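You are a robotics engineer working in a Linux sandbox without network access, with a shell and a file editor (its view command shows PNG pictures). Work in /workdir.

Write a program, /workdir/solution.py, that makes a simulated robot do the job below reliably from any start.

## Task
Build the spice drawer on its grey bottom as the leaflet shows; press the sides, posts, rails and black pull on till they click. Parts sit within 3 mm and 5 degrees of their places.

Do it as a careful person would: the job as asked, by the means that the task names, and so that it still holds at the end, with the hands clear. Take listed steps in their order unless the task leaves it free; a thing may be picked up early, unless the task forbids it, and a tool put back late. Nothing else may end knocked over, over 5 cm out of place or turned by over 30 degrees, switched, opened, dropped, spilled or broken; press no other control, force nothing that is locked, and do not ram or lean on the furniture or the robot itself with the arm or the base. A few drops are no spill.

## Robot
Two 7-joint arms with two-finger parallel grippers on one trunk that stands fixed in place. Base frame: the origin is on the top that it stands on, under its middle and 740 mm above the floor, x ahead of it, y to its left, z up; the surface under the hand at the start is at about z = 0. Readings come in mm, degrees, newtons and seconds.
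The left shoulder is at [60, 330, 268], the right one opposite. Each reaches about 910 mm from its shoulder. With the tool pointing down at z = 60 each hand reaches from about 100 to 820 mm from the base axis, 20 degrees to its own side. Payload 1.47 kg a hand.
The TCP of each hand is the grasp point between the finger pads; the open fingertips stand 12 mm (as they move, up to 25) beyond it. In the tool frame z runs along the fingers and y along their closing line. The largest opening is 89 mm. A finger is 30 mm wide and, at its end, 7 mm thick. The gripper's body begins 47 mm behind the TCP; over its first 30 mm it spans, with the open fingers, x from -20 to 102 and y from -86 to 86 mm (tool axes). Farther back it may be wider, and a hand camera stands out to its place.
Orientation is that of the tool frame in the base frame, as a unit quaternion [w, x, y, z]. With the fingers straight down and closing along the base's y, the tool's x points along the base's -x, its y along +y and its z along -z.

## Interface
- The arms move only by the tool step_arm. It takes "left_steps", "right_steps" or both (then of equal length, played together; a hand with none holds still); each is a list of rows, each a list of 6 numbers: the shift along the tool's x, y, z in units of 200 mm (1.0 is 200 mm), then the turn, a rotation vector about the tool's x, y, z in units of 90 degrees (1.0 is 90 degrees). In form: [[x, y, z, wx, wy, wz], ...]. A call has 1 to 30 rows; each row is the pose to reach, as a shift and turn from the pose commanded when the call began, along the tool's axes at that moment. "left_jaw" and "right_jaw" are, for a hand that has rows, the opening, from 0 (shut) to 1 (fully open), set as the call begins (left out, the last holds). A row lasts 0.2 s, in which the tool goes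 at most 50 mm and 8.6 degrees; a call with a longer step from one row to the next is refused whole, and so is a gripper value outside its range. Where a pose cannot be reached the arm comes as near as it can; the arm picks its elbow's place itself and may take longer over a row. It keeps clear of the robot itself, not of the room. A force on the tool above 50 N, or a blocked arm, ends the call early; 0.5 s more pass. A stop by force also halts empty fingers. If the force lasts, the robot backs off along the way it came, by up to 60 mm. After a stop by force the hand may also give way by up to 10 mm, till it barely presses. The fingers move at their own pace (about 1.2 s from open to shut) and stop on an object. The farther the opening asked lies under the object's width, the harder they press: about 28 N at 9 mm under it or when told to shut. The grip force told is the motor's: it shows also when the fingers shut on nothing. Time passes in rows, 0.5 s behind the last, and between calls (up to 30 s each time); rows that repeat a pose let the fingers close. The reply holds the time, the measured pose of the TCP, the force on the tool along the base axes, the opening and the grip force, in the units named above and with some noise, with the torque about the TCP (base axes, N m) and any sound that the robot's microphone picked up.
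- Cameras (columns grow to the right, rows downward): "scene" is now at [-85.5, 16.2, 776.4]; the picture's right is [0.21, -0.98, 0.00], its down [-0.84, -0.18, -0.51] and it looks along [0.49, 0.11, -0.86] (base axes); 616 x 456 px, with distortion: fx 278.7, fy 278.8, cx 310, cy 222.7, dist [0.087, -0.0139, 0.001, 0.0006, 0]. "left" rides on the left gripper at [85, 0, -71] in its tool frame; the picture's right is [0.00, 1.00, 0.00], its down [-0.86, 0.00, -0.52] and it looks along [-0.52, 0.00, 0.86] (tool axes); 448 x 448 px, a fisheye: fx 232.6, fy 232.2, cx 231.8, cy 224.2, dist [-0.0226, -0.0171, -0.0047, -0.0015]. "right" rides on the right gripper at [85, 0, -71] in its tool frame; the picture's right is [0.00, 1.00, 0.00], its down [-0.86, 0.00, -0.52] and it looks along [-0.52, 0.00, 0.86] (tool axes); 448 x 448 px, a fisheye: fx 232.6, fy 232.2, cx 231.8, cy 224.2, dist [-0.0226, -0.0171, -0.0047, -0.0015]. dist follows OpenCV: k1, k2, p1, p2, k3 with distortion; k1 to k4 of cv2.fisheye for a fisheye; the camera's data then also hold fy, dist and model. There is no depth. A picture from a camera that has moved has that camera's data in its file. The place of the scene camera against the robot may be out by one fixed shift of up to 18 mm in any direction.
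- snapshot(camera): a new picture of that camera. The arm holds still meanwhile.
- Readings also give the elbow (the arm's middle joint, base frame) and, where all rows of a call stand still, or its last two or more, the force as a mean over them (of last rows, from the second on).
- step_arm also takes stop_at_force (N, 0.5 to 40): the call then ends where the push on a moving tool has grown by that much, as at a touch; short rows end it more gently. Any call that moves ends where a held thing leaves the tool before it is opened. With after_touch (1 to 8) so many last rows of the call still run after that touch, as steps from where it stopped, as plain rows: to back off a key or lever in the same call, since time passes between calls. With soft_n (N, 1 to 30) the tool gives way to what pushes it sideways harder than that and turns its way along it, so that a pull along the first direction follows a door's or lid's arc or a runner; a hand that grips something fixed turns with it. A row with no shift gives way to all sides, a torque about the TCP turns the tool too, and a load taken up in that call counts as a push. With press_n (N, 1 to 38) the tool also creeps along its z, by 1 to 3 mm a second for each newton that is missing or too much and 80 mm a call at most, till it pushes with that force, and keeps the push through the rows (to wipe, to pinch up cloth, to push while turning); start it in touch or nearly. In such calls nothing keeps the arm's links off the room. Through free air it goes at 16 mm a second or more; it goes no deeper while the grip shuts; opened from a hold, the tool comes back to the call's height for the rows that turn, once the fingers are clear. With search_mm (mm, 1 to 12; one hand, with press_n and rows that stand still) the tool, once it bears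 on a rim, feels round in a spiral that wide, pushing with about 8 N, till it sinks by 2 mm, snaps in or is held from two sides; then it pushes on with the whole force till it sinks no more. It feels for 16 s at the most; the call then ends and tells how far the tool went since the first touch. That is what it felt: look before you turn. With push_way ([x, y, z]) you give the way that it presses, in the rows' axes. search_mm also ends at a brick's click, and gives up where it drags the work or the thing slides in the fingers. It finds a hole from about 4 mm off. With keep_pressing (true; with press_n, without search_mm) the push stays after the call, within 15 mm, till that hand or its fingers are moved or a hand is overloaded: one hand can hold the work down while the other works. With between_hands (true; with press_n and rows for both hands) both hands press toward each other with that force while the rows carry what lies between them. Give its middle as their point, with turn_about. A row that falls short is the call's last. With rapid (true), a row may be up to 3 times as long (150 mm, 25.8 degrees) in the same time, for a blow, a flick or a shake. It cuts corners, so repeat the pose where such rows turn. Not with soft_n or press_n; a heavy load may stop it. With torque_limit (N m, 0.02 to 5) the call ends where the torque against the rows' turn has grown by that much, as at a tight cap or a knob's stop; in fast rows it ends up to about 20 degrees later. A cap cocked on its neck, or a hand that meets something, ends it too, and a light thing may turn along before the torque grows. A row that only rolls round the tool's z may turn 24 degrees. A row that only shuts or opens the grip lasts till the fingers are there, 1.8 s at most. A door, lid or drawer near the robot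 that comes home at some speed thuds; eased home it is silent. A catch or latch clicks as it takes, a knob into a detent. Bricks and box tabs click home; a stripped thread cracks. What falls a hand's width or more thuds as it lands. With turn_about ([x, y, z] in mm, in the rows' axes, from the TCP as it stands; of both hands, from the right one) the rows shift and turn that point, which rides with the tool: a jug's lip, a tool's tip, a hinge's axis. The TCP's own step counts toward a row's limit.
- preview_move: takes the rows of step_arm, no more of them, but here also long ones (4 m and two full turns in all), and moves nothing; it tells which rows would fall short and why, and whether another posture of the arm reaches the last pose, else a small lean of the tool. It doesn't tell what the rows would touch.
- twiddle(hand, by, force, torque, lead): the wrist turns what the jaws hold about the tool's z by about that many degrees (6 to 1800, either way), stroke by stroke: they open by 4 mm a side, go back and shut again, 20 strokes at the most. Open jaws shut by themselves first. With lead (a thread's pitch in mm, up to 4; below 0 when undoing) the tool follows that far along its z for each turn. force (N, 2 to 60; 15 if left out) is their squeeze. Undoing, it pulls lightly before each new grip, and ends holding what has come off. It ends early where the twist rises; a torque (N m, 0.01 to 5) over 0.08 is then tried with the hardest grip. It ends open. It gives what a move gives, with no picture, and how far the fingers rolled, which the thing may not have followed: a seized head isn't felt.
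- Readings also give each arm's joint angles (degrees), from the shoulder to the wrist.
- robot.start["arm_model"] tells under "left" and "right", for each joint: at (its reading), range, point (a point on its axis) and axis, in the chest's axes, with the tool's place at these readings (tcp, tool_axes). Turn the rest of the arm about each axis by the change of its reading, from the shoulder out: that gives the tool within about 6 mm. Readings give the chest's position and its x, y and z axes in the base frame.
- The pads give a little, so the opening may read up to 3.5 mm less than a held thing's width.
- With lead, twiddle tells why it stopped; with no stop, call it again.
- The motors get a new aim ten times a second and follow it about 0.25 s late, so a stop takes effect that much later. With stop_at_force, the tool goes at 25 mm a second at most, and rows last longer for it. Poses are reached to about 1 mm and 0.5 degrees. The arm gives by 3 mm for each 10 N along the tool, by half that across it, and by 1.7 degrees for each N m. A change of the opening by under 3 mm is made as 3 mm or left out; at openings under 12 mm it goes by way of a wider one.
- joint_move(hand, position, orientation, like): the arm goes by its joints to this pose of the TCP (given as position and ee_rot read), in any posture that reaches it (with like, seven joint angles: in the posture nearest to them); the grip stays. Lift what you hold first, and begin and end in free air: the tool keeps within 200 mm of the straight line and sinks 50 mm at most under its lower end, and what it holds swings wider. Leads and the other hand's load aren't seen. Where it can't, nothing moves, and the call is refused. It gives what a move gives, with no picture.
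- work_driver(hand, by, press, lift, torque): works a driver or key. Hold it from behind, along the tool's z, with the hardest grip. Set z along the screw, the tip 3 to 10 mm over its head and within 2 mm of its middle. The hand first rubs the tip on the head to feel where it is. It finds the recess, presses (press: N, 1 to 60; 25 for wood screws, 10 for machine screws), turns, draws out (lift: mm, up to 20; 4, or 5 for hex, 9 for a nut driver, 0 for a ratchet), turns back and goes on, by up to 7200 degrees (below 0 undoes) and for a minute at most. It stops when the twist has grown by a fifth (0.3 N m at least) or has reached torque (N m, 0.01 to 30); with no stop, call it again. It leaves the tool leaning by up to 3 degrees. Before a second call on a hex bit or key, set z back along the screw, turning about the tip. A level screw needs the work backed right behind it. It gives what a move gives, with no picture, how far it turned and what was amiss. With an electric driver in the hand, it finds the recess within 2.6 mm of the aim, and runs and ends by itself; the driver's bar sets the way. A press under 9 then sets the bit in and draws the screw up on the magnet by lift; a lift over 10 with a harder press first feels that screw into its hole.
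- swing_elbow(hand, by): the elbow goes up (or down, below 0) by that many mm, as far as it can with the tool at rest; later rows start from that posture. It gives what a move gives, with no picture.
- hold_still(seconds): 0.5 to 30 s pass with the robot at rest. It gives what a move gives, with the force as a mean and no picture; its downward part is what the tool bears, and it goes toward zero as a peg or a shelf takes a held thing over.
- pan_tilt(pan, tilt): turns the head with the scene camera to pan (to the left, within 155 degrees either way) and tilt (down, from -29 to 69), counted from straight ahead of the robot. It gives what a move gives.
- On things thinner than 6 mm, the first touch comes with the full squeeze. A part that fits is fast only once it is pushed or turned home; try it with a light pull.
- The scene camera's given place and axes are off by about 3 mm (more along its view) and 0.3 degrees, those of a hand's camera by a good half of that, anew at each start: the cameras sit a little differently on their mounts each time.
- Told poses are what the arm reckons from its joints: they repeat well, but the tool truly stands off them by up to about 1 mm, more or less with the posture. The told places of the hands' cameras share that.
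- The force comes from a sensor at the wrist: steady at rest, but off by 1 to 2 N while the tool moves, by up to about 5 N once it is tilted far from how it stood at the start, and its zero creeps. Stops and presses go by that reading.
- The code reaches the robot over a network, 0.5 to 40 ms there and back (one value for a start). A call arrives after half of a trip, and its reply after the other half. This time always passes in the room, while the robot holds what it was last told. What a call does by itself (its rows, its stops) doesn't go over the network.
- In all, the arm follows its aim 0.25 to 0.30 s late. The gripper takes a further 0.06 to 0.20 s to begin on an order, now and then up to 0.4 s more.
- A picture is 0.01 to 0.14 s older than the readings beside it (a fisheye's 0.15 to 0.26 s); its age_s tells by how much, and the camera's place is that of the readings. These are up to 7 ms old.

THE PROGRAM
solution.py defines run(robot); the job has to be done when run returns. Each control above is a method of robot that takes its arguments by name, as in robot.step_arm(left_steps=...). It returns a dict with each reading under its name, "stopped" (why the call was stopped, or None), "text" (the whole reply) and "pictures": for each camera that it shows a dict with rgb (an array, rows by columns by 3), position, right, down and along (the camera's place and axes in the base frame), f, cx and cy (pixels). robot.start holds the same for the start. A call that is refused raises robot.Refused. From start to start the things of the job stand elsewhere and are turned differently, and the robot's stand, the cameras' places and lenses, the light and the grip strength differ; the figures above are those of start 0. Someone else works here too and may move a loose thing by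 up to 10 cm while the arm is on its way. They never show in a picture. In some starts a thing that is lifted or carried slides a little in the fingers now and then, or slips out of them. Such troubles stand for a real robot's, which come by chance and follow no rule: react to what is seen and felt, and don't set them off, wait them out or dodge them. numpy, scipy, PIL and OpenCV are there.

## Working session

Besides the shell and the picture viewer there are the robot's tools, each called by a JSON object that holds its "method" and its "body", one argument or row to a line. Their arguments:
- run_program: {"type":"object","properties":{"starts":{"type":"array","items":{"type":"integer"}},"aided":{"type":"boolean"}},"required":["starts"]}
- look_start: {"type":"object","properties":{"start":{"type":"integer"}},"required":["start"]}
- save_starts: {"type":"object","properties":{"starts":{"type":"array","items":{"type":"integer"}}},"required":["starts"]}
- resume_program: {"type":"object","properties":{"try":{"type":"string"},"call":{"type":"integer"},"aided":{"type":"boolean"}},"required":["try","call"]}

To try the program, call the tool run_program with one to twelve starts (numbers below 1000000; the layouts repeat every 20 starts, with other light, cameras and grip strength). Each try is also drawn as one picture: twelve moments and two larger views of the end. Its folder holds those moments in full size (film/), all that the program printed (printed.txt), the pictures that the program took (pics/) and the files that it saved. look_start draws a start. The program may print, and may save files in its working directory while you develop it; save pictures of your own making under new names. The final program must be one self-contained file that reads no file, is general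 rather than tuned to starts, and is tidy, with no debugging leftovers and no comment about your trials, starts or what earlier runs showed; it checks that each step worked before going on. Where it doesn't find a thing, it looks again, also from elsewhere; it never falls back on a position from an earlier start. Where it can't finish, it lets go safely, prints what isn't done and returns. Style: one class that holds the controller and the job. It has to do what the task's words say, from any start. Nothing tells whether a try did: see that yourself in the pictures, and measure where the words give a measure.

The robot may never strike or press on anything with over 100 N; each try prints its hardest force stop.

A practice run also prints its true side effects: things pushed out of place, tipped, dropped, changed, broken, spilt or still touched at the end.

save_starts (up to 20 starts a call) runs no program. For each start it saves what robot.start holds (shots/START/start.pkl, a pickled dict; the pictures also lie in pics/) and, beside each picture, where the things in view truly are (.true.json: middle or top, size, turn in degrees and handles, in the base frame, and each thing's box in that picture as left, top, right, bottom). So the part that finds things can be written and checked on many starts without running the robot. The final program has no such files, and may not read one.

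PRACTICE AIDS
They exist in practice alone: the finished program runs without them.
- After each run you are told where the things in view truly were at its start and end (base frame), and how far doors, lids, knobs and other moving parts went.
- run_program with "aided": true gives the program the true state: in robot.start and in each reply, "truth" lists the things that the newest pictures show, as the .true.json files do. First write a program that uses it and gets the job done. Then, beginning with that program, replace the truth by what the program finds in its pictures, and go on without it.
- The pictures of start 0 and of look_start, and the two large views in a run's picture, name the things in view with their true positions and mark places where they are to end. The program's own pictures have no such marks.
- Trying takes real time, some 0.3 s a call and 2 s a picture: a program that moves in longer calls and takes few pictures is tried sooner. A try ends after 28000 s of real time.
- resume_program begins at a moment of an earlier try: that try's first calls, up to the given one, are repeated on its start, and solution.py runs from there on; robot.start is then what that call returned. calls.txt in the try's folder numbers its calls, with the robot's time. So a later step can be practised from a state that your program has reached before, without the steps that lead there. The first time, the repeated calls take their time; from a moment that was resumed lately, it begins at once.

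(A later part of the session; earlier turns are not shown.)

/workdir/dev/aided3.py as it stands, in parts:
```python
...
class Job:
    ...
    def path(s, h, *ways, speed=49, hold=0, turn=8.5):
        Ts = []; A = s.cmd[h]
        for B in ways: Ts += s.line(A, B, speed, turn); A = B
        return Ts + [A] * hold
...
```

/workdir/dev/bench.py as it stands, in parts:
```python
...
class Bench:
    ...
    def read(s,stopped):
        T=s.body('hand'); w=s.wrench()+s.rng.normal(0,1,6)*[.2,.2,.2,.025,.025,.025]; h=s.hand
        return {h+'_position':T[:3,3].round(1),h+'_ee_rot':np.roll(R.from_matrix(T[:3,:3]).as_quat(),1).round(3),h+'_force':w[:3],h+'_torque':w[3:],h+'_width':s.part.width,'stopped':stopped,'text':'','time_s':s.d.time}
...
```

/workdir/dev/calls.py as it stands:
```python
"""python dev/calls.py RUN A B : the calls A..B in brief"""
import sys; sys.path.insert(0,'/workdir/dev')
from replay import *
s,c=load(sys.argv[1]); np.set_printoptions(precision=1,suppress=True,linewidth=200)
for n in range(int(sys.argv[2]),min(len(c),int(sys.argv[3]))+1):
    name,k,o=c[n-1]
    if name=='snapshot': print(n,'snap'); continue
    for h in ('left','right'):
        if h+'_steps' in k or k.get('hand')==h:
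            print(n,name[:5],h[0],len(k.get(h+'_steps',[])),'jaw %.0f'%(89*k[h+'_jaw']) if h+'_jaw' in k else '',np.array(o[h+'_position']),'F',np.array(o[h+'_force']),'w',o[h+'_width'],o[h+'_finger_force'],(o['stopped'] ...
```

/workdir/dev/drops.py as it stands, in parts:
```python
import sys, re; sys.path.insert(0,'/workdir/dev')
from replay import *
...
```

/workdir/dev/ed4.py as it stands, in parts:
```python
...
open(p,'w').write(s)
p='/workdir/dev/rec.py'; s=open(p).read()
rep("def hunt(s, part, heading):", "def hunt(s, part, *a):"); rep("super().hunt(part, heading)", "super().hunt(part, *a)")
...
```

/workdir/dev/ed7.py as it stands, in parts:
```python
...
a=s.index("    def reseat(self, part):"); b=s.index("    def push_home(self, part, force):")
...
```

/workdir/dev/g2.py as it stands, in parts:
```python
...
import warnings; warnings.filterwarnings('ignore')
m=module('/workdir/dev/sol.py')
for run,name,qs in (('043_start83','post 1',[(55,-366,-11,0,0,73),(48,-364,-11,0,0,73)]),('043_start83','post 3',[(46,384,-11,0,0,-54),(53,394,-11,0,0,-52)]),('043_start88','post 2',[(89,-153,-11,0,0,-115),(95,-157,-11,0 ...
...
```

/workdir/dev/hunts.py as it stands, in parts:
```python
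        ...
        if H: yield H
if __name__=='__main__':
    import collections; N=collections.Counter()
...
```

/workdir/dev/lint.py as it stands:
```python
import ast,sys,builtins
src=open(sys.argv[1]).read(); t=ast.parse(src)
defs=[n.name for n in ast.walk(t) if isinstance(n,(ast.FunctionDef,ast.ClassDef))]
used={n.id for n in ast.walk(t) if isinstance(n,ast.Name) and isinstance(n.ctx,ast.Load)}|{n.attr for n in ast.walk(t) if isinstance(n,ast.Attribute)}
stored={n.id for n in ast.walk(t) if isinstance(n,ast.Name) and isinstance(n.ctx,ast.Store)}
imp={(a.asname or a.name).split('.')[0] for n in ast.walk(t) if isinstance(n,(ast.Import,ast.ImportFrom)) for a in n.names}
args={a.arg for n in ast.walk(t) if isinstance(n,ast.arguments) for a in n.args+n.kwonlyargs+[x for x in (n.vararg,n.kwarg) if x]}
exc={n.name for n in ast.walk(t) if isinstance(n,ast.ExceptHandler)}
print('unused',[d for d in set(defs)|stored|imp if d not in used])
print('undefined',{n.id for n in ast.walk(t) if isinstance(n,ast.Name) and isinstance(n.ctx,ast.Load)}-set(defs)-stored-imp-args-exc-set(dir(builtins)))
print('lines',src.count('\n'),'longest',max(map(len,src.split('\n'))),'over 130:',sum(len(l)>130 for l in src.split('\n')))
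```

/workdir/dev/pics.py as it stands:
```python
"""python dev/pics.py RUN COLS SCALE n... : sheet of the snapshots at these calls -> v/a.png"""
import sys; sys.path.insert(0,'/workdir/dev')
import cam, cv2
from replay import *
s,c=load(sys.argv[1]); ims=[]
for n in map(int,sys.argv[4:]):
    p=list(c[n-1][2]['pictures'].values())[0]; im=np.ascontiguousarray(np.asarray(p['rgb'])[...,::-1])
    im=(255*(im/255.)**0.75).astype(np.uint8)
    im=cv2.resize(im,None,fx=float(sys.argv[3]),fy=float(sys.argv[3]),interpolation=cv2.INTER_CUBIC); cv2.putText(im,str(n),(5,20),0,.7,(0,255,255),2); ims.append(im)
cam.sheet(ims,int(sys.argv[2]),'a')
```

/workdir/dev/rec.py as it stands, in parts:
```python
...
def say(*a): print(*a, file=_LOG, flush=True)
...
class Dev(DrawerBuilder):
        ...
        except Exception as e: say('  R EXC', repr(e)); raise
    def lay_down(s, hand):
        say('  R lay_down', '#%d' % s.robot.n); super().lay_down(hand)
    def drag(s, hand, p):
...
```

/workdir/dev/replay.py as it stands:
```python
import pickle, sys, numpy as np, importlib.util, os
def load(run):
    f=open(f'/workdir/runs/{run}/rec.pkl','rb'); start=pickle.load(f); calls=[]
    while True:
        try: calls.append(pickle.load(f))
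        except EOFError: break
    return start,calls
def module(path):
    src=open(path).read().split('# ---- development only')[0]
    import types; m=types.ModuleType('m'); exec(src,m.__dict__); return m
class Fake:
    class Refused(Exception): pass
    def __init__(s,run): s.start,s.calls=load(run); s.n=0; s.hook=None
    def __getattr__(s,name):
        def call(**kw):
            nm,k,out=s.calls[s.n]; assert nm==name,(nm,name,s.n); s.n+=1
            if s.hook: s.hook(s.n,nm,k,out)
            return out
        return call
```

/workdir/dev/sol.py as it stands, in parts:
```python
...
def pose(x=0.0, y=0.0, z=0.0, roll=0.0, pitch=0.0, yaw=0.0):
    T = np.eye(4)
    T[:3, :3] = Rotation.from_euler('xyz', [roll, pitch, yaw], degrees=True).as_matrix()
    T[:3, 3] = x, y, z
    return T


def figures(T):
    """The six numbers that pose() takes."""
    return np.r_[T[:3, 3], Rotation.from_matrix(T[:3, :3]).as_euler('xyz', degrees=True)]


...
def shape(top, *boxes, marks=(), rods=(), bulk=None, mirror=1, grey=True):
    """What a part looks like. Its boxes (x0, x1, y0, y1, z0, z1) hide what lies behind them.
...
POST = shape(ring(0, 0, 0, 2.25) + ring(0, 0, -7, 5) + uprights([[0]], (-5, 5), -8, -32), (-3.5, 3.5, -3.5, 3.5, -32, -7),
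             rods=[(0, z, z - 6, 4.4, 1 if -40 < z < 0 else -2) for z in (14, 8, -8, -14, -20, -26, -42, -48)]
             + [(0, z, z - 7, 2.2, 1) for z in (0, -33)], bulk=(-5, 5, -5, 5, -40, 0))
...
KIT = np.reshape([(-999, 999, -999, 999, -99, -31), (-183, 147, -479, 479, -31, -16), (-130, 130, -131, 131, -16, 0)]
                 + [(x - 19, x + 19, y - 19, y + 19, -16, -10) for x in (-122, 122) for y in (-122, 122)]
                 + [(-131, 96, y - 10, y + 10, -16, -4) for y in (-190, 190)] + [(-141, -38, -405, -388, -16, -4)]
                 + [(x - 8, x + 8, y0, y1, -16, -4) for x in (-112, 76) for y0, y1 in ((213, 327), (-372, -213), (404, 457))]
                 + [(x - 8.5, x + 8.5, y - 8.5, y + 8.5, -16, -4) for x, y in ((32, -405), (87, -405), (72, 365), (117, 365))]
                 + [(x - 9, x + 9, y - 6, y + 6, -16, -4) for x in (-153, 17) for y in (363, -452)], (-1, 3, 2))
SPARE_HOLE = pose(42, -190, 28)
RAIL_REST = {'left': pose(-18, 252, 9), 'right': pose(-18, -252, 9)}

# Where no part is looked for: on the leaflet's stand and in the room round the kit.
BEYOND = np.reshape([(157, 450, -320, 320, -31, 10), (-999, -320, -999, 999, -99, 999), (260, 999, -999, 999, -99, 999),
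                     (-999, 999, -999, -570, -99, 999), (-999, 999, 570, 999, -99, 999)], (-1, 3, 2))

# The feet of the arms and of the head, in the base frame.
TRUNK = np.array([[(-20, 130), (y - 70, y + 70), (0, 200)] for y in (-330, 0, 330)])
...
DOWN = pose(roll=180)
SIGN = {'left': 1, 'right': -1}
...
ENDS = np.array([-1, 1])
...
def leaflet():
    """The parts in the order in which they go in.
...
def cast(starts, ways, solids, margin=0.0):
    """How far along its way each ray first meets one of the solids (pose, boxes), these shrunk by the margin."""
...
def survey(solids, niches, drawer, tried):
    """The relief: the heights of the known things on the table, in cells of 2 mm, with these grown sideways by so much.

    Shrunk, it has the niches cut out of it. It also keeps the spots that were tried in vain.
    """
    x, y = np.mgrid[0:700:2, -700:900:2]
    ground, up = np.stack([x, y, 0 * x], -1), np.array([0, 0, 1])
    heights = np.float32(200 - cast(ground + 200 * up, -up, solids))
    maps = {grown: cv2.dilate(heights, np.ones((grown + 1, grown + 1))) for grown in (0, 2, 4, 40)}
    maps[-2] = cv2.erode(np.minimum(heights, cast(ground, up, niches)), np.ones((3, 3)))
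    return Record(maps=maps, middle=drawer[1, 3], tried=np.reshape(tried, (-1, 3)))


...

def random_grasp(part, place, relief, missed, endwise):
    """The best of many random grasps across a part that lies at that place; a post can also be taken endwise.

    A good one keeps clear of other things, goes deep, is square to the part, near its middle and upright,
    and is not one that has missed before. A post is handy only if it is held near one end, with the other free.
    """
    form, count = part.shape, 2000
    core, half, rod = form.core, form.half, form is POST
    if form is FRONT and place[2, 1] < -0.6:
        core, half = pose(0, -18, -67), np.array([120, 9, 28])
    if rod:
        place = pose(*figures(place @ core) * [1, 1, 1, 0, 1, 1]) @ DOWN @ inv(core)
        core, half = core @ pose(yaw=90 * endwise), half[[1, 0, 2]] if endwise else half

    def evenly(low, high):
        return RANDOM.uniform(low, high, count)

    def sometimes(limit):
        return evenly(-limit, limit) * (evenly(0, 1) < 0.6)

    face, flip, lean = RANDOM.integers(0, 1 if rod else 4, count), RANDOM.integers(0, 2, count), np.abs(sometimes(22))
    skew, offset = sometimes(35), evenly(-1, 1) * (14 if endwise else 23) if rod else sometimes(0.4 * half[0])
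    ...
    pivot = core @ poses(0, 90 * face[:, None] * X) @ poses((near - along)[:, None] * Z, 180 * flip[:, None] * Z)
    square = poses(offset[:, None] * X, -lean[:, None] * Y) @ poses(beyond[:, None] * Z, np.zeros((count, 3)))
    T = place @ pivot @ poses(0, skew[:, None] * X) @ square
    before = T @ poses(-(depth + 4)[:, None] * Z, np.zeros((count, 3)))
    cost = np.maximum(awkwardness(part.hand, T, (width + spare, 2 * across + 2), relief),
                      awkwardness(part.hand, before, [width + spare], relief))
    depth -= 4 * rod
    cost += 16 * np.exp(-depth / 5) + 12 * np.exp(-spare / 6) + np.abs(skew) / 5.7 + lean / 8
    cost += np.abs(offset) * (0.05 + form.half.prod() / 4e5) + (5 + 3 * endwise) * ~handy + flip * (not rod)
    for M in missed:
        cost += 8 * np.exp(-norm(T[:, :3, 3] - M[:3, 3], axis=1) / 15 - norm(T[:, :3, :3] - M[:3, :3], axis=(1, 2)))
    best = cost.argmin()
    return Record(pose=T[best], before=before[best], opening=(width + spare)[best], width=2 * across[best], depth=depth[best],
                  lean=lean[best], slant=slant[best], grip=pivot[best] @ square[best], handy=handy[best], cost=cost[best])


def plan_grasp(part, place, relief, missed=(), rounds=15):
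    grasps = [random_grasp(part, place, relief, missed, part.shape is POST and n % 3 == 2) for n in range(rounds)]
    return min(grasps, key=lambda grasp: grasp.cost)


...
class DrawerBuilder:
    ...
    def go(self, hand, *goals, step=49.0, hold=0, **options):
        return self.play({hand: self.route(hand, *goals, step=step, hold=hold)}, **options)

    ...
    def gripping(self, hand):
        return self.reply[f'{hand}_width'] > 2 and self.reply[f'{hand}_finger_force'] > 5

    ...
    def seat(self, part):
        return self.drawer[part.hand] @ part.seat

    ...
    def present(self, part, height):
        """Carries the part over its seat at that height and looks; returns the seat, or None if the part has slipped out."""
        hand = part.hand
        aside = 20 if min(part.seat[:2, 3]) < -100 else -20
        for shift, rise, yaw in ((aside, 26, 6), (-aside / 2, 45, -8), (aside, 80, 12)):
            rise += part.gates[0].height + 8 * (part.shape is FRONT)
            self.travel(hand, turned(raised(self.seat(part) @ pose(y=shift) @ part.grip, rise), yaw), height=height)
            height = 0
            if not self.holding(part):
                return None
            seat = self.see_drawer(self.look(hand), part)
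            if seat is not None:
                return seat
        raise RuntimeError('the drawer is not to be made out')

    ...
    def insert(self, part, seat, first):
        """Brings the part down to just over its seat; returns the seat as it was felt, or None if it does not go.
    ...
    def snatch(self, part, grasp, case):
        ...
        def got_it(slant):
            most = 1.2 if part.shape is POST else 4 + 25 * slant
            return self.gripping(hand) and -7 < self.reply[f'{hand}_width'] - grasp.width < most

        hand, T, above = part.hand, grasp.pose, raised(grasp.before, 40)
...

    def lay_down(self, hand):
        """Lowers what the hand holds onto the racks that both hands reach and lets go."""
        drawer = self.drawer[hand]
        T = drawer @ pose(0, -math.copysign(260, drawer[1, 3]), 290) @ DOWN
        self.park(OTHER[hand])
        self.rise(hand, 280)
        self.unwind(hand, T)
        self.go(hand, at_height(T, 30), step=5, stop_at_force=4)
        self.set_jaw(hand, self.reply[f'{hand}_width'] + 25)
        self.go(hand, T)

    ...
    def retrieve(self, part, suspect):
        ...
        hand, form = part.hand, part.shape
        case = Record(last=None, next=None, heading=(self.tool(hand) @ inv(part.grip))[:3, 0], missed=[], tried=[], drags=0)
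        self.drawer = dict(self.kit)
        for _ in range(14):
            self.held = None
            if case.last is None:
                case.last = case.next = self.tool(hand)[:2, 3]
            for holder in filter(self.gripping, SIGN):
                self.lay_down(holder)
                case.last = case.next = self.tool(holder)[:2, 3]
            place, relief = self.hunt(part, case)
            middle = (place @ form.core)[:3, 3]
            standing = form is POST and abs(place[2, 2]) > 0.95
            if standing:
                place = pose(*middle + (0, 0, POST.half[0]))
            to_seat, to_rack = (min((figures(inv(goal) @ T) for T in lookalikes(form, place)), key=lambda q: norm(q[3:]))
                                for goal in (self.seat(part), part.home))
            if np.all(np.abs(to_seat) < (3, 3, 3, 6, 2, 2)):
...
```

```bash
cd /workdir; cat > dev/gutter.py <<'E'
import sys, time; sys.path.insert(0,'/workdir/dev')
from replay import *
m=module(sys.argv[1] if len(sys.argv)>1 else '/workdir/dev/sol.py'); globals().update({k:v for k,v in m.__dict__.items() if not k.startswith('__')})
np.set_printoptions(precision=0,suppress=True,linewidth=150)
def setup(name,K):
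    parts=leaflet(); D=pose(K[0]+18,K[1],31); k=[p.name for p in parts].index(name)
    for n,p in enumerate(parts): p.home=D@p.rack; p.place=D@p.seat if n<k else p.home
    part=parts[k]; solids=[(D,KIT),(np.eye(4),TRUNK)]+[(p.place,p.shape.boxes) for p in parts if p is not part]
    relief=survey(solids,[(T@POST.core,POST.half[None,:,None]*ENDS) for T in (part.home,D@part.seat)],D,[])
    return part,D,relief
if __name__=='__main__':
  for name,x,s in (('post 1',-85,-1),('post 2',85,-1),('post 3',-85,1),('post 4',85,1)):
    part,D,relief=setup(name,(355,120))
    for y,yaw in ((137,0),(146,0),(155,0),(165,0),(174,0),(150,30),(160,-30),(155,60),(155,90)):
        place=D@pose(x,s*y,-11,yaw=yaw)@inv(POST.core)
        g=plan_grasp(part,place,relief); G=inv(D)@g.pose
        print(name,y,yaw,'cost %.0f w %.0f open %.0f depth %.1f lean %.0f tilt %.0f'%(g.cost,g.width,g.opening,g.depth,g.lean,np.degrees(np.arccos(-g.pose[2,2]))),'handy'*int(g.handy),figures(G@DOWN))
E
time python dev/gutter.py
```

```text
post 1 137 0 cost 26 w 40 open 57 depth 1.8 lean 17 tilt 17  [ -85. -156.    9.   -0.   17.  -90.]
post 1 146 0 cost 18 w 40 open 61 depth 4.7 lean 4 tilt 4  [ -85. -160.    7.    0.    4.  -90.]
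post 1 155 0 cost 16 w 40 open 59 depth 6.0 lean 0 tilt 0  [ -85. -163.    6.   -0.   -0.  -90.]
post 1 165 0 cost 16 w 40 open 61 depth 6.5 lean 0 tilt 0  [ -85. -163.    6.   -0.   -0.  -90.]
post 1 174 0 cost 16 w 40 open 56 depth 5.9 lean 0 tilt 0  [ -85. -164.    6.   -0.   -0.  -90.]
post 1 150 30 cost 43 w 10 open 14 depth 1.5 lean 0 tilt 23  [ -84. -160.   11.   23.    0.   30.]
post 1 160 -30 cost 43 w 10 open 16 depth 1.4 lean 0 tilt 28  [-107. -160.   10.   28.    0.  -30.]
post 1 155 60 cost 46 w 10 open 15 depth 1.5 lean 0 tilt 12  [ -84. -163.   12.  -12.    0. -120.]
post 1 155 90 cost 13 w 10 open 27 depth 5.9 lean 0 tilt 0  [ -85. -163.    8.    0.    0.  -90.]
post 2 137 0 cost 23 w 40 open 57 depth 1.3 lean 9 tilt 9  [  85. -154.   10.   -0.    9.  -90.]
post 2 146 0 cost 17 w 40 open 62 depth 6.6 lean 0 tilt 0  [  85. -158.    5.   -0.   -0.  -90.]
post 2 155 0 cost 14 w 40 open 56 depth 6.1 lean 0 tilt 0  [  85. -162.    6.   -0.   -0.  -90.]
post 2 165 0 cost 14 w 40 open 61 depth 5.6 lean 0 tilt 0  [  85. -160.    6.   -0.   -0.  -90.]
post 2 174 0 cost 14 w 40 open 57 depth 6.0 lean 0 tilt 0  [  85. -162.    6.   -0.   -0.  -90.]
post 2 150 30 cost 44 w 10 open 18 depth 1.1 lean 0 tilt 22  [  85. -161.   11.   22.    0.   30.]
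post 2 160 -30 cost 38 w 40 open 48 depth 3.8 lean 22 tilt 22  [  81. -167.    7.    0.   22. -120.]
post 2 155 60 cost 31 w 10 open 32 depth 1.5 lean 20 tilt 20  [  82. -162.   11.   -1.   20. -120.]
post 2 155 90 cost 11 w 10 open 30 depth 5.9 lean 0 tilt 0  [  85. -162.    8.    0.    0.  -90.]
post 3 137 0 cost 26 w 40 open 59 depth 1.6 lean 17 tilt 17  [-85. 155.   9.  -0.  17.  90.]
post 3 146 0 cost 21 w 40 open 53 depth 2.9 lean 3 tilt 3  [-85. 161.   9.   0.   3.  90.]
post 3 155 0 cost 17 w 40 open 60 depth 5.4 lean 4 tilt 4  [-85. 162.   7.  -0.   4.  90.]
post 3 165 0 cost 18 w 40 open 52 depth 5.4 lean 2 tilt 2  [-85. 162.   7.  -0.   2.  90.]
post 3 174 0 cost 19 w 40 open 53 depth 5.7 lean 2 tilt 2  [-85. 162.   6.  -0.   2.  90.]
post 3 150 30 cost 49 w 10 open 18 depth 1.2 lean 15 tilt 22  [-79. 161.  11. -16.  15.  26.]
post 3 160 -30 cost 44 w 10 open 16 depth 1.9 lean 1 tilt 25 handy [-65. 159.  10. -25.   1. -30.]
post 3 155 60 cost 33 w 10 open 17 depth 1.2 lean 19 tilt 19  [-81. 161.  12.  -0.  19.  60.]
post 3 155 90 cost 15 w 10 open 25 depth 5.8 lean 2 tilt 2  [-85. 162.   9.  -0.   2.  90.]
post 4 137 0 cost 24 w 40 open 54 depth 3.1 lean 11 tilt 11  [ 85. 155.   9.  -0.  11.  90.]
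post 4 146 0 cost 16 w 40 open 61 depth 6.1 lean 0 tilt 0  [ 85. 158.   6.  -0.   0.  90.]
post 4 155 0 cost 15 w 40 open 59 depth 6.3 lean 0 tilt 0  [ 85. 161.   6.  -0.   0.  90.]
post 4 165 0 cost 16 w 40 open 62 depth 6.0 lean 0 tilt 0  [ 85. 158.   6.  -0.   0.  90.]
post 4 174 0 cost 16 w 40 open 55 depth 6.2 lean 0 tilt 0  [ 85. 162.   6.  -0.   0.  90.]
post 4 150 30 cost 34 w 10 open 20 depth 1.6 lean 3 tilt 18 handy [ 96. 165.  12. -17.   3.  29.]
post 4 160 -30 cost 40 w 10 open 19 depth 3.6 lean 0 tilt 29 handy [104. 161.   8. -29.   0. -30.]
post 4 155 60 cost 29 w 10 open 19 depth 2.5 lean 15 tilt 15  [ 88. 160.  11.  -0.  15.  60.]
post 4 155 90 cost 13 w 10 open 31 depth 5.7 lean 0 tilt 0  [ 85. 160.   9.  -0.   0.  90.]
real	1m14.086s
user	1m10.197s
sys	0m3.603s
```

```bash
cd /workdir; cat dev/x12.py; grep -n "post 1\|post 2\|post 3\|post 4\|left rail" runs/048_start220/dev.txt runs/048_start221/dev.txt runs/048_start215/dev.txt runs/048_start217/dev.txt | grep "#" | grep -v " R "; python - <<'E'
import sys; sys.path.insert(0,'/workdir/dev')
from replay import *
s,c=load('048_start221')
for t in s['truth']: print(t)
E
```

```text
def run(robot):
    global FAR
    FAR = 0.15
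    dice(robot); b = Dev(Rec(robot))
    w = np.array([4.0 if 'post' in p.name else 2.0 if 'divider' in p.name else 0.5 for p in b.parts])
    names = [str(n) for n in DICE.choice([p.name for p in b.parts], 1, p=w / w.sum())]
    say('plan', names); DROPS.extend(names)
    b.run()
runs/048_start220/dev.txt:238:post 1 414.5 #390
runs/048_start220/dev.txt:258:post 2 454.6 #428
runs/048_start220/dev.txt:281:post 3 495.0 #467
runs/048_start220/dev.txt:297:post 4 525.9 #497
runs/048_start220/dev.txt:330:left rail 581.1 #546
runs/048_start221/dev.txt:230:post 1 415.4 #385
runs/048_start221/dev.txt:248:post 2 452.6 #419
runs/048_start221/dev.txt:267:post 3 489.1 #452
runs/048_start221/dev.txt:282:post 4 520.0 #481
runs/048_start221/dev.txt:322:left rail 586.9 #538
runs/048_start215/dev.txt:319:post 1 488.2 #472
runs/048_start215/dev.txt:351:post 2 541.3 #524
runs/048_start215/dev.txt:367:post 3 574.5 #555
runs/048_start215/dev.txt:381:post 4 605.9 #583
runs/048_start215/dev.txt:420:left rail 670.4 #639
runs/048_start217/dev.txt:250:post 1 428.8 #392
runs/048_start217/dev.txt:265:post 2 461.9 #422
{'name': 'drawer back', 'centre': [355.0, -232.0, 43.0], 'size': [241.0, 12.0, 56.0], 'yaw': 0.0, 'tilt': 0, 'foot_top_z': [15.0, 71.0]}
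{'name': 'oak drawer front', 'centre': [355.0, 549.0, 71.0], 'size': [290.0, 36.0, 103.0], 'yaw': 180.0, 'tilt': 0, 'foot_top_z': [19.0, 122.0]}
{'name': 'oak divider', 'centre': [355.0, 352.0, 38.0], 'size': [230.0, 6.0, 45.0], 'yaw': 0.0, 'tilt': 0, 'foot_top_z': [15.0, 60.0]}
{'name': 'oak divider', 'centre': [355.0, 392.0, 38.0], 'size': [230.0, 6.0, 45.0], 'yaw': 0.0, 'tilt': 0, 'foot_top_z': [15.0, 60.0]}
{'name': 'oak divider', 'centre': [355.0, 432.0, 38.0], 'size': [230.0, 6.0, 45.0], 'yaw': 0.0, 'tilt': 0, 'foot_top_z': [15.0, 60.0]}
{'name': 'walnut divider', 'centre': [355.0, -112.0, 38.0], 'size': [233.0, 6.0, 45.0], 'yaw': 0.0, 'tilt': 0, 'foot_top_z': [15.0, 60.0]}
{'name': 'walnut divider', 'centre': [355.0, -152.0, 38.0], 'size': [233.0, 6.0, 45.0], 'yaw': 0.0, 'tilt': 0, 'foot_top_z': [15.0, 60.0]}
{'name': 'walnut divider', 'centre': [355.0, -192.0, 38.0], 'size': [233.0, 6.0, 45.0], 'yaw': 0.0, 'tilt': 0, 'foot_top_z': [15.0, 60.0]}
{'name': 'left drawer side', 'centre': [355.0, 310.0, 50.0], 'size': [14.0, 260.0, 66.0], 'yaw': -90.0, 'tilt': 0, 'foot_top_z': [18.0, 83.0]}
{'name': 'right drawer side', 'centre': [355.0, -70.0, 50.0], 'size': [14.0, 260.0, 66.0], 'yaw': -90.0, 'tilt': 0, 'foot_top_z': [18.0, 83.0]}
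{'name': 'rail post', 'centre': [445.0, 485.0, 39.0], 'size': [10.0, 10.0, 40.0], 'yaw': -90.0, 'tilt': 0, 'foot_top_z': [19.0, 59.0]}
{'name': 'rail post', 'centre': [490.0, 485.0, 39.0], 'size': [10.0, 10.0, 40.0], 'yaw': -90.0, 'tilt': 0, 'foot_top_z': [19.0, 59.0]}
{'name': 'rail post', 'centre': [405.0, -285.0, 39.0], 'size': [10.0, 10.0, 40.0], 'yaw': -90.0, 'tilt': 0, 'foot_top_z': [19.0, 59.0]}
{'name': 'rail post', 'centre': [460.0, -285.0, 39.0], 'size': [10.0, 10.0, 40.0], 'yaw': -90.0, 'tilt': 0, 'foot_top_z': [19.0, 59.0]}
{'name': 'gallery rail', 'centre': [305.0, 483.0, 34.0], 'size': [12.0, 210.0, 13.0], 'yaw': -90.0, 'tilt': 0, 'foot_top_z': [27.0, 40.0]}
{'name': 'gallery rail', 'centre': [305.0, -332.0, 34.0], 'size': [12.0, 210.0, 13.0], 'yaw': -90.0, 'tilt': 0, 'foot_top_z': [27.0, 40.0]}
```

```bash
cd /workdir; python dev/calls.py 038_start65 624 630 | cut -c1-260; python dev/calls.py 038_start65 650 654 | cut -c1-260; python dev/pics.py 038_start65 4 0.85 609 611 613 615 619 621 623 625 2>&1 | tail -1; python - <<'E'
import sys; sys.path.insert(0,'/workdir/dev')
from replay import *
s,c=load('038_start65')
print([n+1 for n in range(600,660) if c[n][0]=='snapshot'])
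from scipy.spatial.transform import Rotation as R
for n in (625,626,627,651,652,653,768,769,770):
    o=c[n-1][2]; print(n,c[n-1][0],o.get('stopped','') and o['stopped'][:60],np.array(o['right_position'])-[373,120,31],R.from_quat(np.roll(o['right_ee_rot'],-1)).as_matrix().T[[0,2]].round(2).tolist(),o['right_force'],o['right_torque'])
E
```

```text
624 snap
625 step_ r 5  [463.5 -25.4 147.3] F [0.1 0.5 0.5] w 0.0 22.8  
626 step_ r 8 jaw 29 [542.1 -35.  128.1] F [0.2 0.5 0.5] w 28.8 0.1 stopped in row 7 (right hand): the force on the tool passed  
627 joint r 0  [541.4 -36.6 235.4] F [0.5 0.5 0.5] w 28.8 0.1  
628 step_ r 6  [540.8 -36.8  85.2] F [-0.1  0.4  0.6] w 28.8 0.0  
629 step_ r 10  [540.8 -35.4  82. ] F [-0.2  0.4  0.2] w 28.8 0.1 stopped in row 3 (right hand): the force on the tool changed 
630 step_ r 1  [547.5 -41.9 126.5] F [0.1 0.5 0.1] w 28.8 0.0  
650 snap
651 step_ r 5  [463.8 -26.8 147.5] F [0.3 0.1 0.4] w 0.0 22.5  
652 step_ r 8 jaw 23 [542.1 -15.2  83. ] F [-0.3  0.6  0.5] w 22.8 0.0  
653 step_ r 9  [540.1 -17.4  71.6] F [-0.2  0.3  0.4] w 22.8 0.0 stopped in row 5 (right hand): the force on the tool changed 
654 step_ r 1  [547.2  -8.5 115.2] F [-0.1  0.6  0.5] w 22.8 0.1  
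IndexError: list index out of range
[608, 610, 612, 614, 618, 620, 622, 624, 634, 636, 638, 640, 644, 646, 648, 650, 658, 660]
625 step_arm None [  90.5 -145.4  116.3] [[1.0, -0.0, -0.0], [-0.0, 0.01, -1.0]] [0.1, 0.5, 0.5] [-0.07, 0.01, 0.02]
626 step_arm stopped in row 7 (right hand): the force on the tool passed  [ 169.1 -155.    97.1] [[0.98, -0.11, -0.18], [-0.16, 0.14, -0.98]] [0.2, 0.5, 0.5] [-0.08, 0.02, 0.04]
627 joint_move None [ 168.4 -156.6  204.4] [[0.98, -0.1, -0.18], [-0.17, 0.14, -0.98]] [0.5, 0.5, 0.5] [-0.07, 0.06, 0.04]
651 step_arm None [  90.8 -146.8  116.5] [[1.0, 0.0, -0.0], [-0.0, 0.0, -1.0]] [0.3, 0.1, 0.4] [-0.02, 0.05, 0.04]
652 step_arm None [ 169.1 -135.2   52. ] [[0.99, -0.11, -0.14], [-0.15, -0.2, -0.97]] [-0.3, 0.6, 0.5] [-0.08, -0.03, 0.05]
653 step_arm stopped in row 5 (right hand): the force on the tool changed [ 167.1 -137.4   40.6] [[0.99, -0.11, -0.13], [-0.15, -0.2, -0.97]] [-0.2, 0.3, 0.4] [-0.02, -0.04, 0.06]
768 step_arm None [  91.1 -161.9  115.8] [[1.0, -0.01, -0.0], [-0.0, 0.0, -1.0]] [-0.1, 0.3, 0.4] [-0.04, -0.03, 0.03]
769 step_arm None [ 199.5 -159.5   39.3] [[0.91, 0.06, -0.4], [-0.4, -0.01, -0.91]] [-1.5, 0.6, 2.8] [-0.03, -0.4, 0.08]
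770 step_arm stopped in row 6 (right hand): the force on the tool changed [ 191.5 -159.7   22.1] [[0.91, 0.06, -0.41], [-0.41, -0.01, -0.91]] [-0.3, 0.2, 0.0] [-0.03, -0.05, 0.03]
```

View /workdir/start0/pics/000_scene.png

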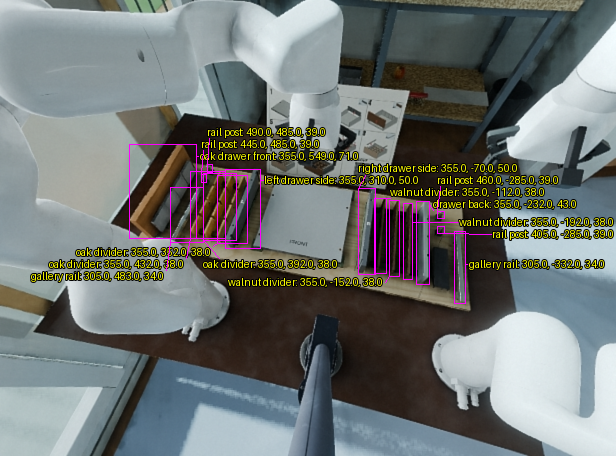

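```bash
cd /workdir; ls runs/047_start220/film runs/047_start213/film; python - <<'E'
import cv2, numpy as np, glob
ims=[]
for r in ('047_start220','047_start213','047_start212'):
    f=sorted(glob.glob(f'/workdir/runs/{r}/film/*'))
    print(f[-4:])
E
python dev/pics.py 038_start65 3 1.1 618 620 622 624 608 660; cat runs/047_start220/pics/000_scene.json
```

```text
runs/047_start213/film:
00_0s.png
01_39s.png
02_62s.png
03_94s.png
04_130s.png
05_181s.png
06_230s.png
07_316s.png
08_434s.png
09_565s.png
10_626s.png
11_706s.png

runs/047_start220/film:
00_0s.png
01_51s.png
02_97s.png
03_139s.png
04_220s.png
05_337s.png
06_512s.png
07_667s.png
08_855s.png
09_1001s.png
10_1247s.png
11_1498s.png
['/workdir/runs/047_start220/film/08_855s.png', '/workdir/runs/047_start220/film/09_1001s.png', '/workdir/runs/047_start220/film/10_1247s.png', '/workdir/runs/047_start220/film/11_1498s.png']
['/workdir/runs/047_start213/film/08_434s.png', '/workdir/runs/047_start213/film/09_565s.png', '/workdir/runs/047_start213/film/10_626s.png', '/workdir/runs/047_start213/film/11_706s.png']
['/workdir/runs/047_start212/film/08_416s.png', '/workdir/runs/047_start212/film/09_570s.png', '/workdir/runs/047_start212/film/10_632s.png', '/workdir/runs/047_start212/film/11_724s.png']
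{"position": [-87.0, 21.0, 776.2], "right": [0.2763, -0.9611, 0.0], "down": [-0.8309, -0.2389, -0.5025], "along": [0.4829, 0.1389, -0.8646], "f": 221.6, "cx": 310.0, "cy": 222.7, "fy": 221.7, "dist": [0.087, -0.0139, 0.001, 0.0006, 0], "model": "radial", "age_s": 0.035}
```

View /workdir/v/a.png

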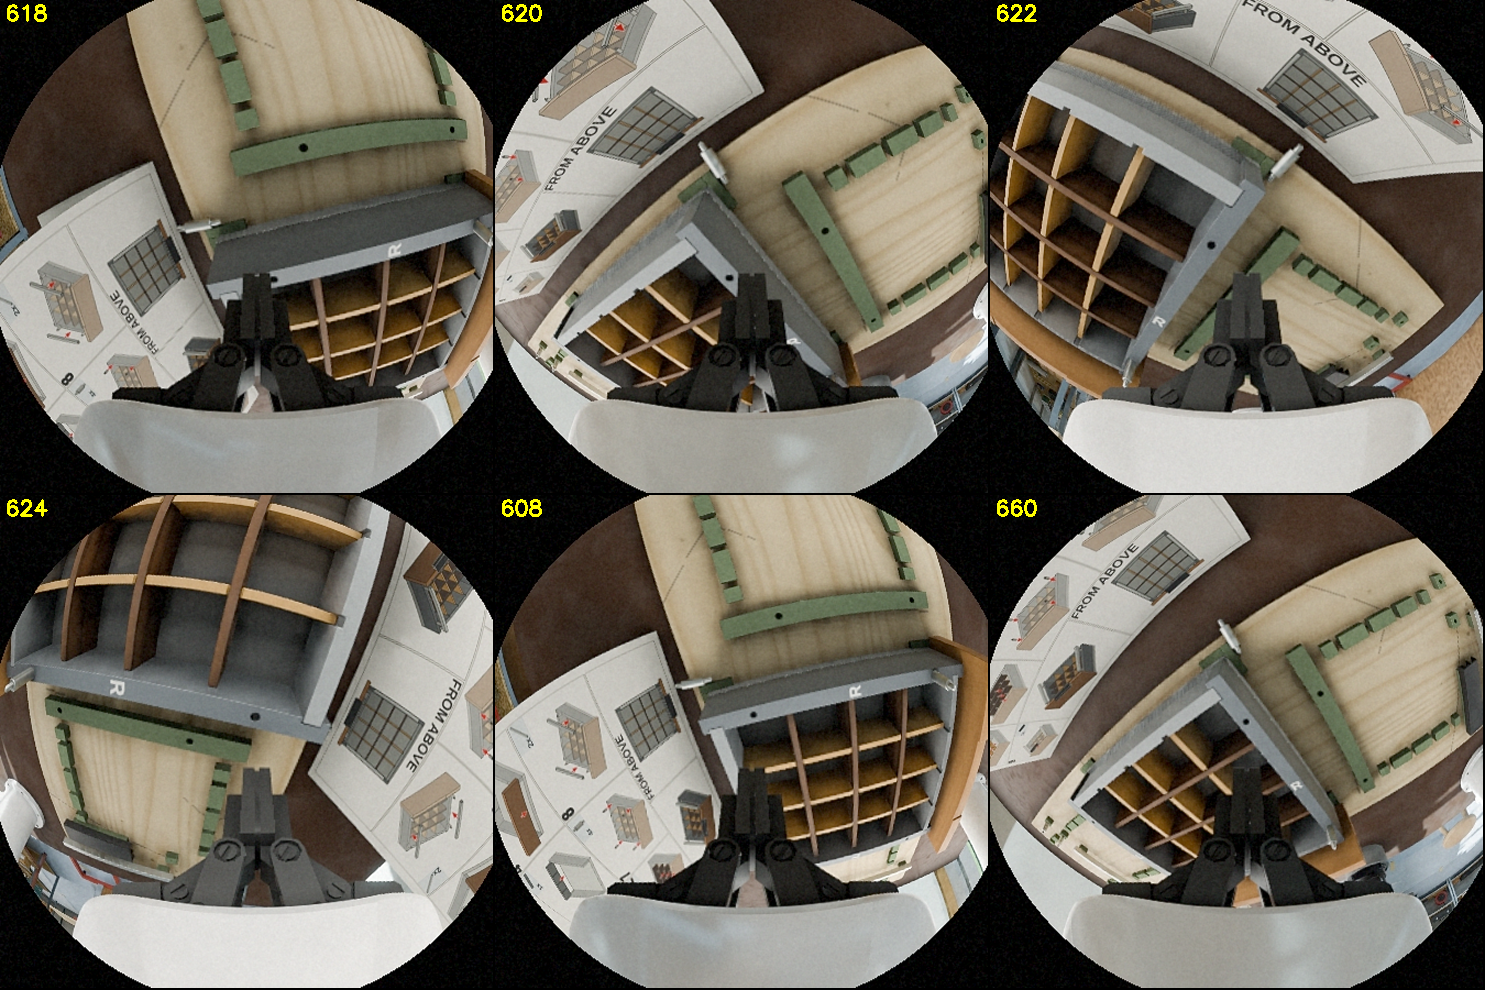

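```bash
cd /workdir; python - <<'E'
import sys; sys.path.insert(0,'/workdir/dev')
from replay import *
import cv2, json
s,c=load('038_start65'); B=np.array([373,120,31])
def ray(n,u,v):
    p=c[n-1][2]['pictures']['right']; K=np.array([[p['f'],0,p['cx']],[0,p['fy'],p['cy']],[0,0,1]])
    x=cv2.fisheye.undistortPoints(np.array([[[u/1.1,v/1.1]]]),K,np.array(p['dist'],float))[0,0]
    d=x[0]*np.array(p['right'])+x[1]*np.array(p['down'])+np.array(p['along']); return np.array(p['position']),d/np.linalg.norm(d)
def tri(obs):
    A=0;b=0
    for o in obs:
        e,d=ray(*o); M=np.eye(3)-np.outer(d,d); A=A+M; b=b+M@e
    return (np.linalg.solve(A,b)-B).round()
print('corner',tri([(618,153,161),(620,269,95),(622,367,183),(624,309,280),(608,164,138),(660,264,47)]))
print('E',tri([(620,99,110),(622,372,78),(624,415,274),(660,147,55),(618,121,299)]))
print('8',tri([(618,66,380),(608,75,321)]))
print('pic7',tri([(618,72,299),(608,88,244),(622,430,70),(624,430,320)]))
ims=[]
for r in ('047_start220','047_start213','047_start212','047_start219'):
    import glob
    im=cv2.imread(sorted(glob.glob(f'runs/{r}/film/*'))[-1]); print(im.shape); ims.append(cv2.resize(im[40:260,200:480],None,fx=2.5,fy=2.5,interpolation=cv2.INTER_CUBIC))
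cv2.imwrite('v/a.png',np.vstack([np.hstack(ims[:2]),np.hstack(ims[2:])]))
E
```

```text
corner [ 174. -214.  -26.]
E [ 224. -134.   52.]
8 [ 256. -110.  125.]
pic7 [ 238. -153.   75.]
(400, 640, 3)
(400, 640, 3)
(400, 640, 3)
(400, 640, 3)
```

View /workdir/v/a.png

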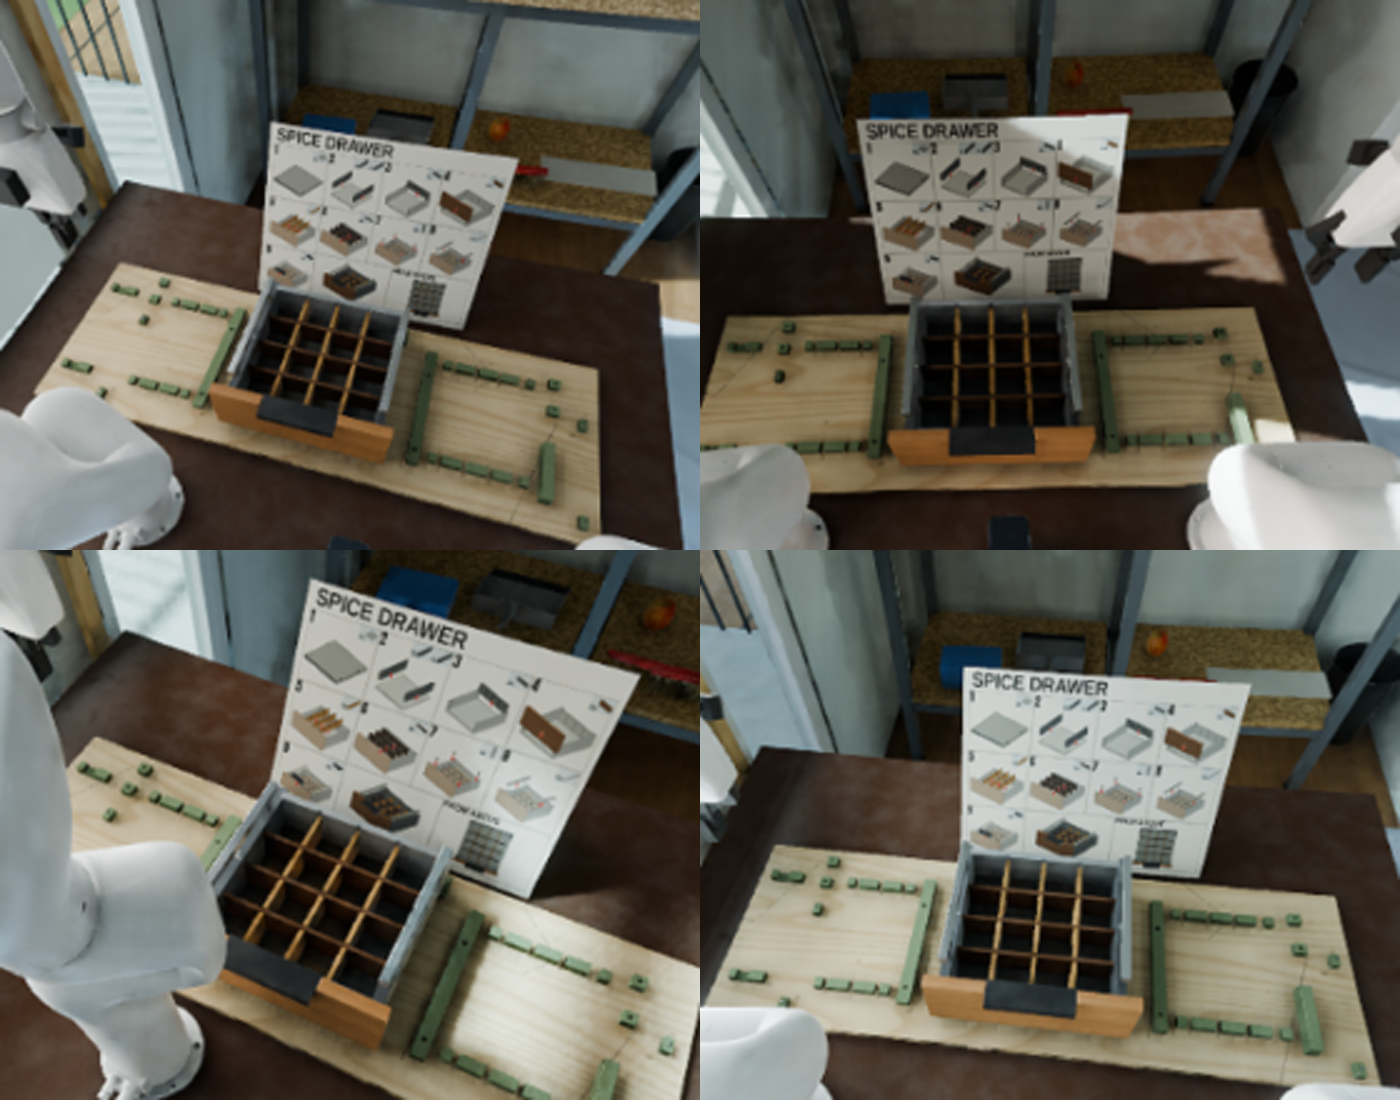

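```bash
cd /workdir; python - <<'E'
p='dev/sol.py'; s=open(p).read()
def rep(a,b):
    global s
    assert s.count(a)==1,(s.count(a),a); s=s.replace(a,b)
rep('''RAIL_REST = {'left': pose(-18, 252, 9), 'right': pose(-18, -252, 9)}

# Where no part is looked for: on the leaflet's stand and in the room round the kit.
''','''RAIL_REST = {'left': pose(-18, 252, 9), 'right': pose(-18, -252, 9)}

# The leaflet's stand, which leans back behind the kit.
STAND_POSE, STAND = pose(172, -20, -31, pitch=30), np.array([[(0, 150), (-195, 195), (0, 300)]])

# Where no part is looked for: on the leaflet's stand and in the room round the kit.
''')
rep('''    heights = np.float32(200 - cast(ground + 200 * up, -up, solids))''',
    '''    heights = np.float32(200 - cast(ground + 200 * up, -up, solids + [(drawer @ STAND_POSE, STAND)]))''')
rep('''def random_grasp(part, place, relief, missed, endwise):
    """The best of many random grasps across a part that lies at that place; a post can also be taken endwise.

    A good one keeps clear of other things, goes deep, is square to the part, near its middle and upright,
    and is not one that has missed before. A post is handy only if it is held near one end, with the other free.
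    """
    form, count = part.shape, 2000
    core, half, rod = form.core, form.half, form is POST
''','''def random_grasp(part, place, relief, missed, twist):
    """The best of many random grasps across a part that lies at that place, or at a twist to a post.

    A good one keeps clear of other things, goes deep, is square to the part, near its middle and upright,
    and is not one that has missed before. A post is handy only if it is held near one end, with the other free.
    At a twist the pads take it by its ends, or turn it square as they shut.
    """
    form, count = part.shape, 2000
    core, half, rod, endwise = form.core, form.half, form is POST, twist != 0
''')
rep('''        core, half = core @ pose(yaw=90 * endwise), half[[1, 0, 2]] if endwise else half
''','''        core, half = core @ pose(yaw=twist), np.abs(pose(yaw=twist)[:3, :3]) @ half
''')
rep('''    cost += np.abs(offset) * (0.05 + form.half.prod() / 4e5) + (5 + 3 * endwise) * ~handy + flip * (not rod)
''','''    cost += np.abs(offset) * (0.05 + form.half.prod() / 4e5) + 5 * ~handy + flip * (not rod)
    cost += 3 * endwise + 2 * abs(math.sin(math.radians(2 * twist)))
''')
rep('''def plan_grasp(part, place, relief, missed=(), rounds=15):
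    grasps = [random_grasp(part, place, relief, missed, part.shape is POST and n % 3 == 2) for n in range(rounds)]
    return min(grasps, key=lambda grasp: grasp.cost)
''','''def plan_grasp(part, place, relief, missed=(), rounds=20):
    """The best grasp. A post is also tried endwise, and with the pads square to the kit, where they fit between walls."""
    yaw = figures(place @ part.shape.core)[5]
    twists = (0, 90, yaw + 90, 0, 0) if part.shape is POST else [0]
    grasps = [random_grasp(part, place, relief, missed, twist) for twist in np.resize(twists, rounds)]
    return min(grasps, key=lambda grasp: grasp.cost)
''')
rep('''        """Carries the part over its seat at that height and looks; returns the seat, or None if the part has slipped out."""
        hand = part.hand
        aside = 20 if min(part.seat[:2, 3]) < -100 else -20
''','''        """Carries the part to its seat at that height and looks; returns the seat, or None if the part has slipped out.

        A post is kept outside the walls meanwhile, as the fingers could not get it out of a compartment.
        """
        hand = part.hand
        aside = 30 * SIGN[hand] if part.shape is POST else 20 if min(part.seat[:2, 3]) < -100 else -20
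''')
rep('''            most = 1.2 if part.shape is POST else 4 + 25 * slant
            return self.gripping(hand) and -7 < self.reply[f'{hand}_width'] - grasp.width < most
''','''            least, most = (-grasp.width, 1.2) if part.shape is POST else (-7, 4 + 25 * slant)
            return self.gripping(hand) and least < self.reply[f'{hand}_width'] - grasp.width < most
''')
rep('''    def lay_down(self, hand):
        """Lowers what the hand holds onto the racks that both hands reach and lets go."""
        drawer = self.drawer[hand]
        T = drawer @ pose(0, -math.copysign(260, drawer[1, 3]), 290) @ DOWN
''','''    def lay_down(self, hand, own_side=False):
        """Lowers what the hand holds onto the racks that both hands reach, or those on its own side, and lets go."""
        drawer = self.drawer[hand]
        T = drawer @ pose(0, math.copysign(260, SIGN[hand] if own_side else -drawer[1, 3]), 290) @ DOWN
''')
rep('''                self.lay_down(holder)
''','''                self.lay_down(holder, own_side=form is POST and holder == hand)
''')
open(p,'w').write(s)
p='dev/rec.py'; s=open(p).read()
rep('''    def lay_down(s, hand):
        say('  R lay_down', '#%d' % s.robot.n); super().lay_down(hand)''','''    def lay_down(s, hand, **k):
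        say('  R lay_down', '#%d' % s.robot.n); super().lay_down(hand, **k)''')
open(p,'w').write(s)
E
python dev/lint.py dev/sol.py; sed -i "s/(('post 1',-85,-1),('post 2',85,-1),('post 3',-85,1),('post 4',85,1))/(('post 1',-85,-1),('post 4',85,1))/" dev/gutter.py; python dev/gutter.py
```

```text
unused ['__init__', '_']
undefined set()
lines 1513 longest 130 over 130: 0
post 1 137 0 cost 26 w 40 open 56 depth 1.8 lean 16 tilt 16  [ -85. -155.    9.   -0.   16.  -90.]
post 1 146 0 cost 21 w 40 open 55 depth 3.2 lean 5 tilt 5  [ -85. -161.    9.   -0.    5.  -90.]
post 1 155 0 cost 16 w 40 open 59 depth 6.0 lean 0 tilt 0  [ -85. -164.    6.   -0.   -0.  -90.]
post 1 165 0 cost 16 w 40 open 58 depth 6.0 lean 0 tilt 0  [ -85. -163.    6.   -0.   -0.  -90.]
post 1 174 0 cost 16 w 40 open 58 depth 6.1 lean 0 tilt 0  [ -85. -163.    6.   -0.   -0.  -90.]
post 1 150 30 cost 17 w 40 open 60 depth 6.2 lean 0 tilt 0  [ -85. -163.    6.   -0.   -0.  -90.]
post 1 160 -30 cost 17 w 40 open 61 depth 5.9 lean 0 tilt 0  [ -85. -164.    6.   -0.    0.  -90.]
post 1 155 60 cost 17 w 29 open 50 depth 6.2 lean 0 tilt 0  [ -85. -163.    7.    0.    0.  -90.]
post 1 155 90 cost 14 w 10 open 24 depth 5.7 lean 0 tilt 0  [ -85. -164.    9.    0.    0.  -90.]
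post 4 137 0 cost 21 w 40 open 59 depth 2.2 lean 11 tilt 11  [ 85. 155.   9.  -0.  11.  90.]
post 4 146 0 cost 16 w 40 open 56 depth 5.9 lean 0 tilt 0  [ 85. 159.   6.  -0.   0.  90.]
post 4 155 0 cost 16 w 40 open 55 depth 6.3 lean 0 tilt 0  [ 85. 161.   6.  -0.   0.  90.]
post 4 165 0 cost 15 w 40 open 60 depth 6.1 lean 0 tilt 0  [ 85. 160.   6.  -0.   0.  90.]
post 4 174 0 cost 17 w 40 open 57 depth 5.3 lean 0 tilt 0  [ 85. 160.   7.  -0.   0.  90.]
post 4 150 30 cost 17 w 40 open 61 depth 6.3 lean 0 tilt 0  [ 85. 161.   6.  -0.   0.  90.]
post 4 160 -30 cost 17 w 40 open 59 depth 5.9 lean 0 tilt 0  [ 85. 160.   6.  -0.   0.  90.]
post 4 155 60 cost 17 w 29 open 48 depth 6.1 lean 0 tilt 0  [ 85. 160.   7.  -0.   0.  90.]
post 4 155 90 cost 13 w 10 open 29 depth 5.5 lean 0 tilt 0  [ 85. 158.   9.  -0.   0.  90.]
```

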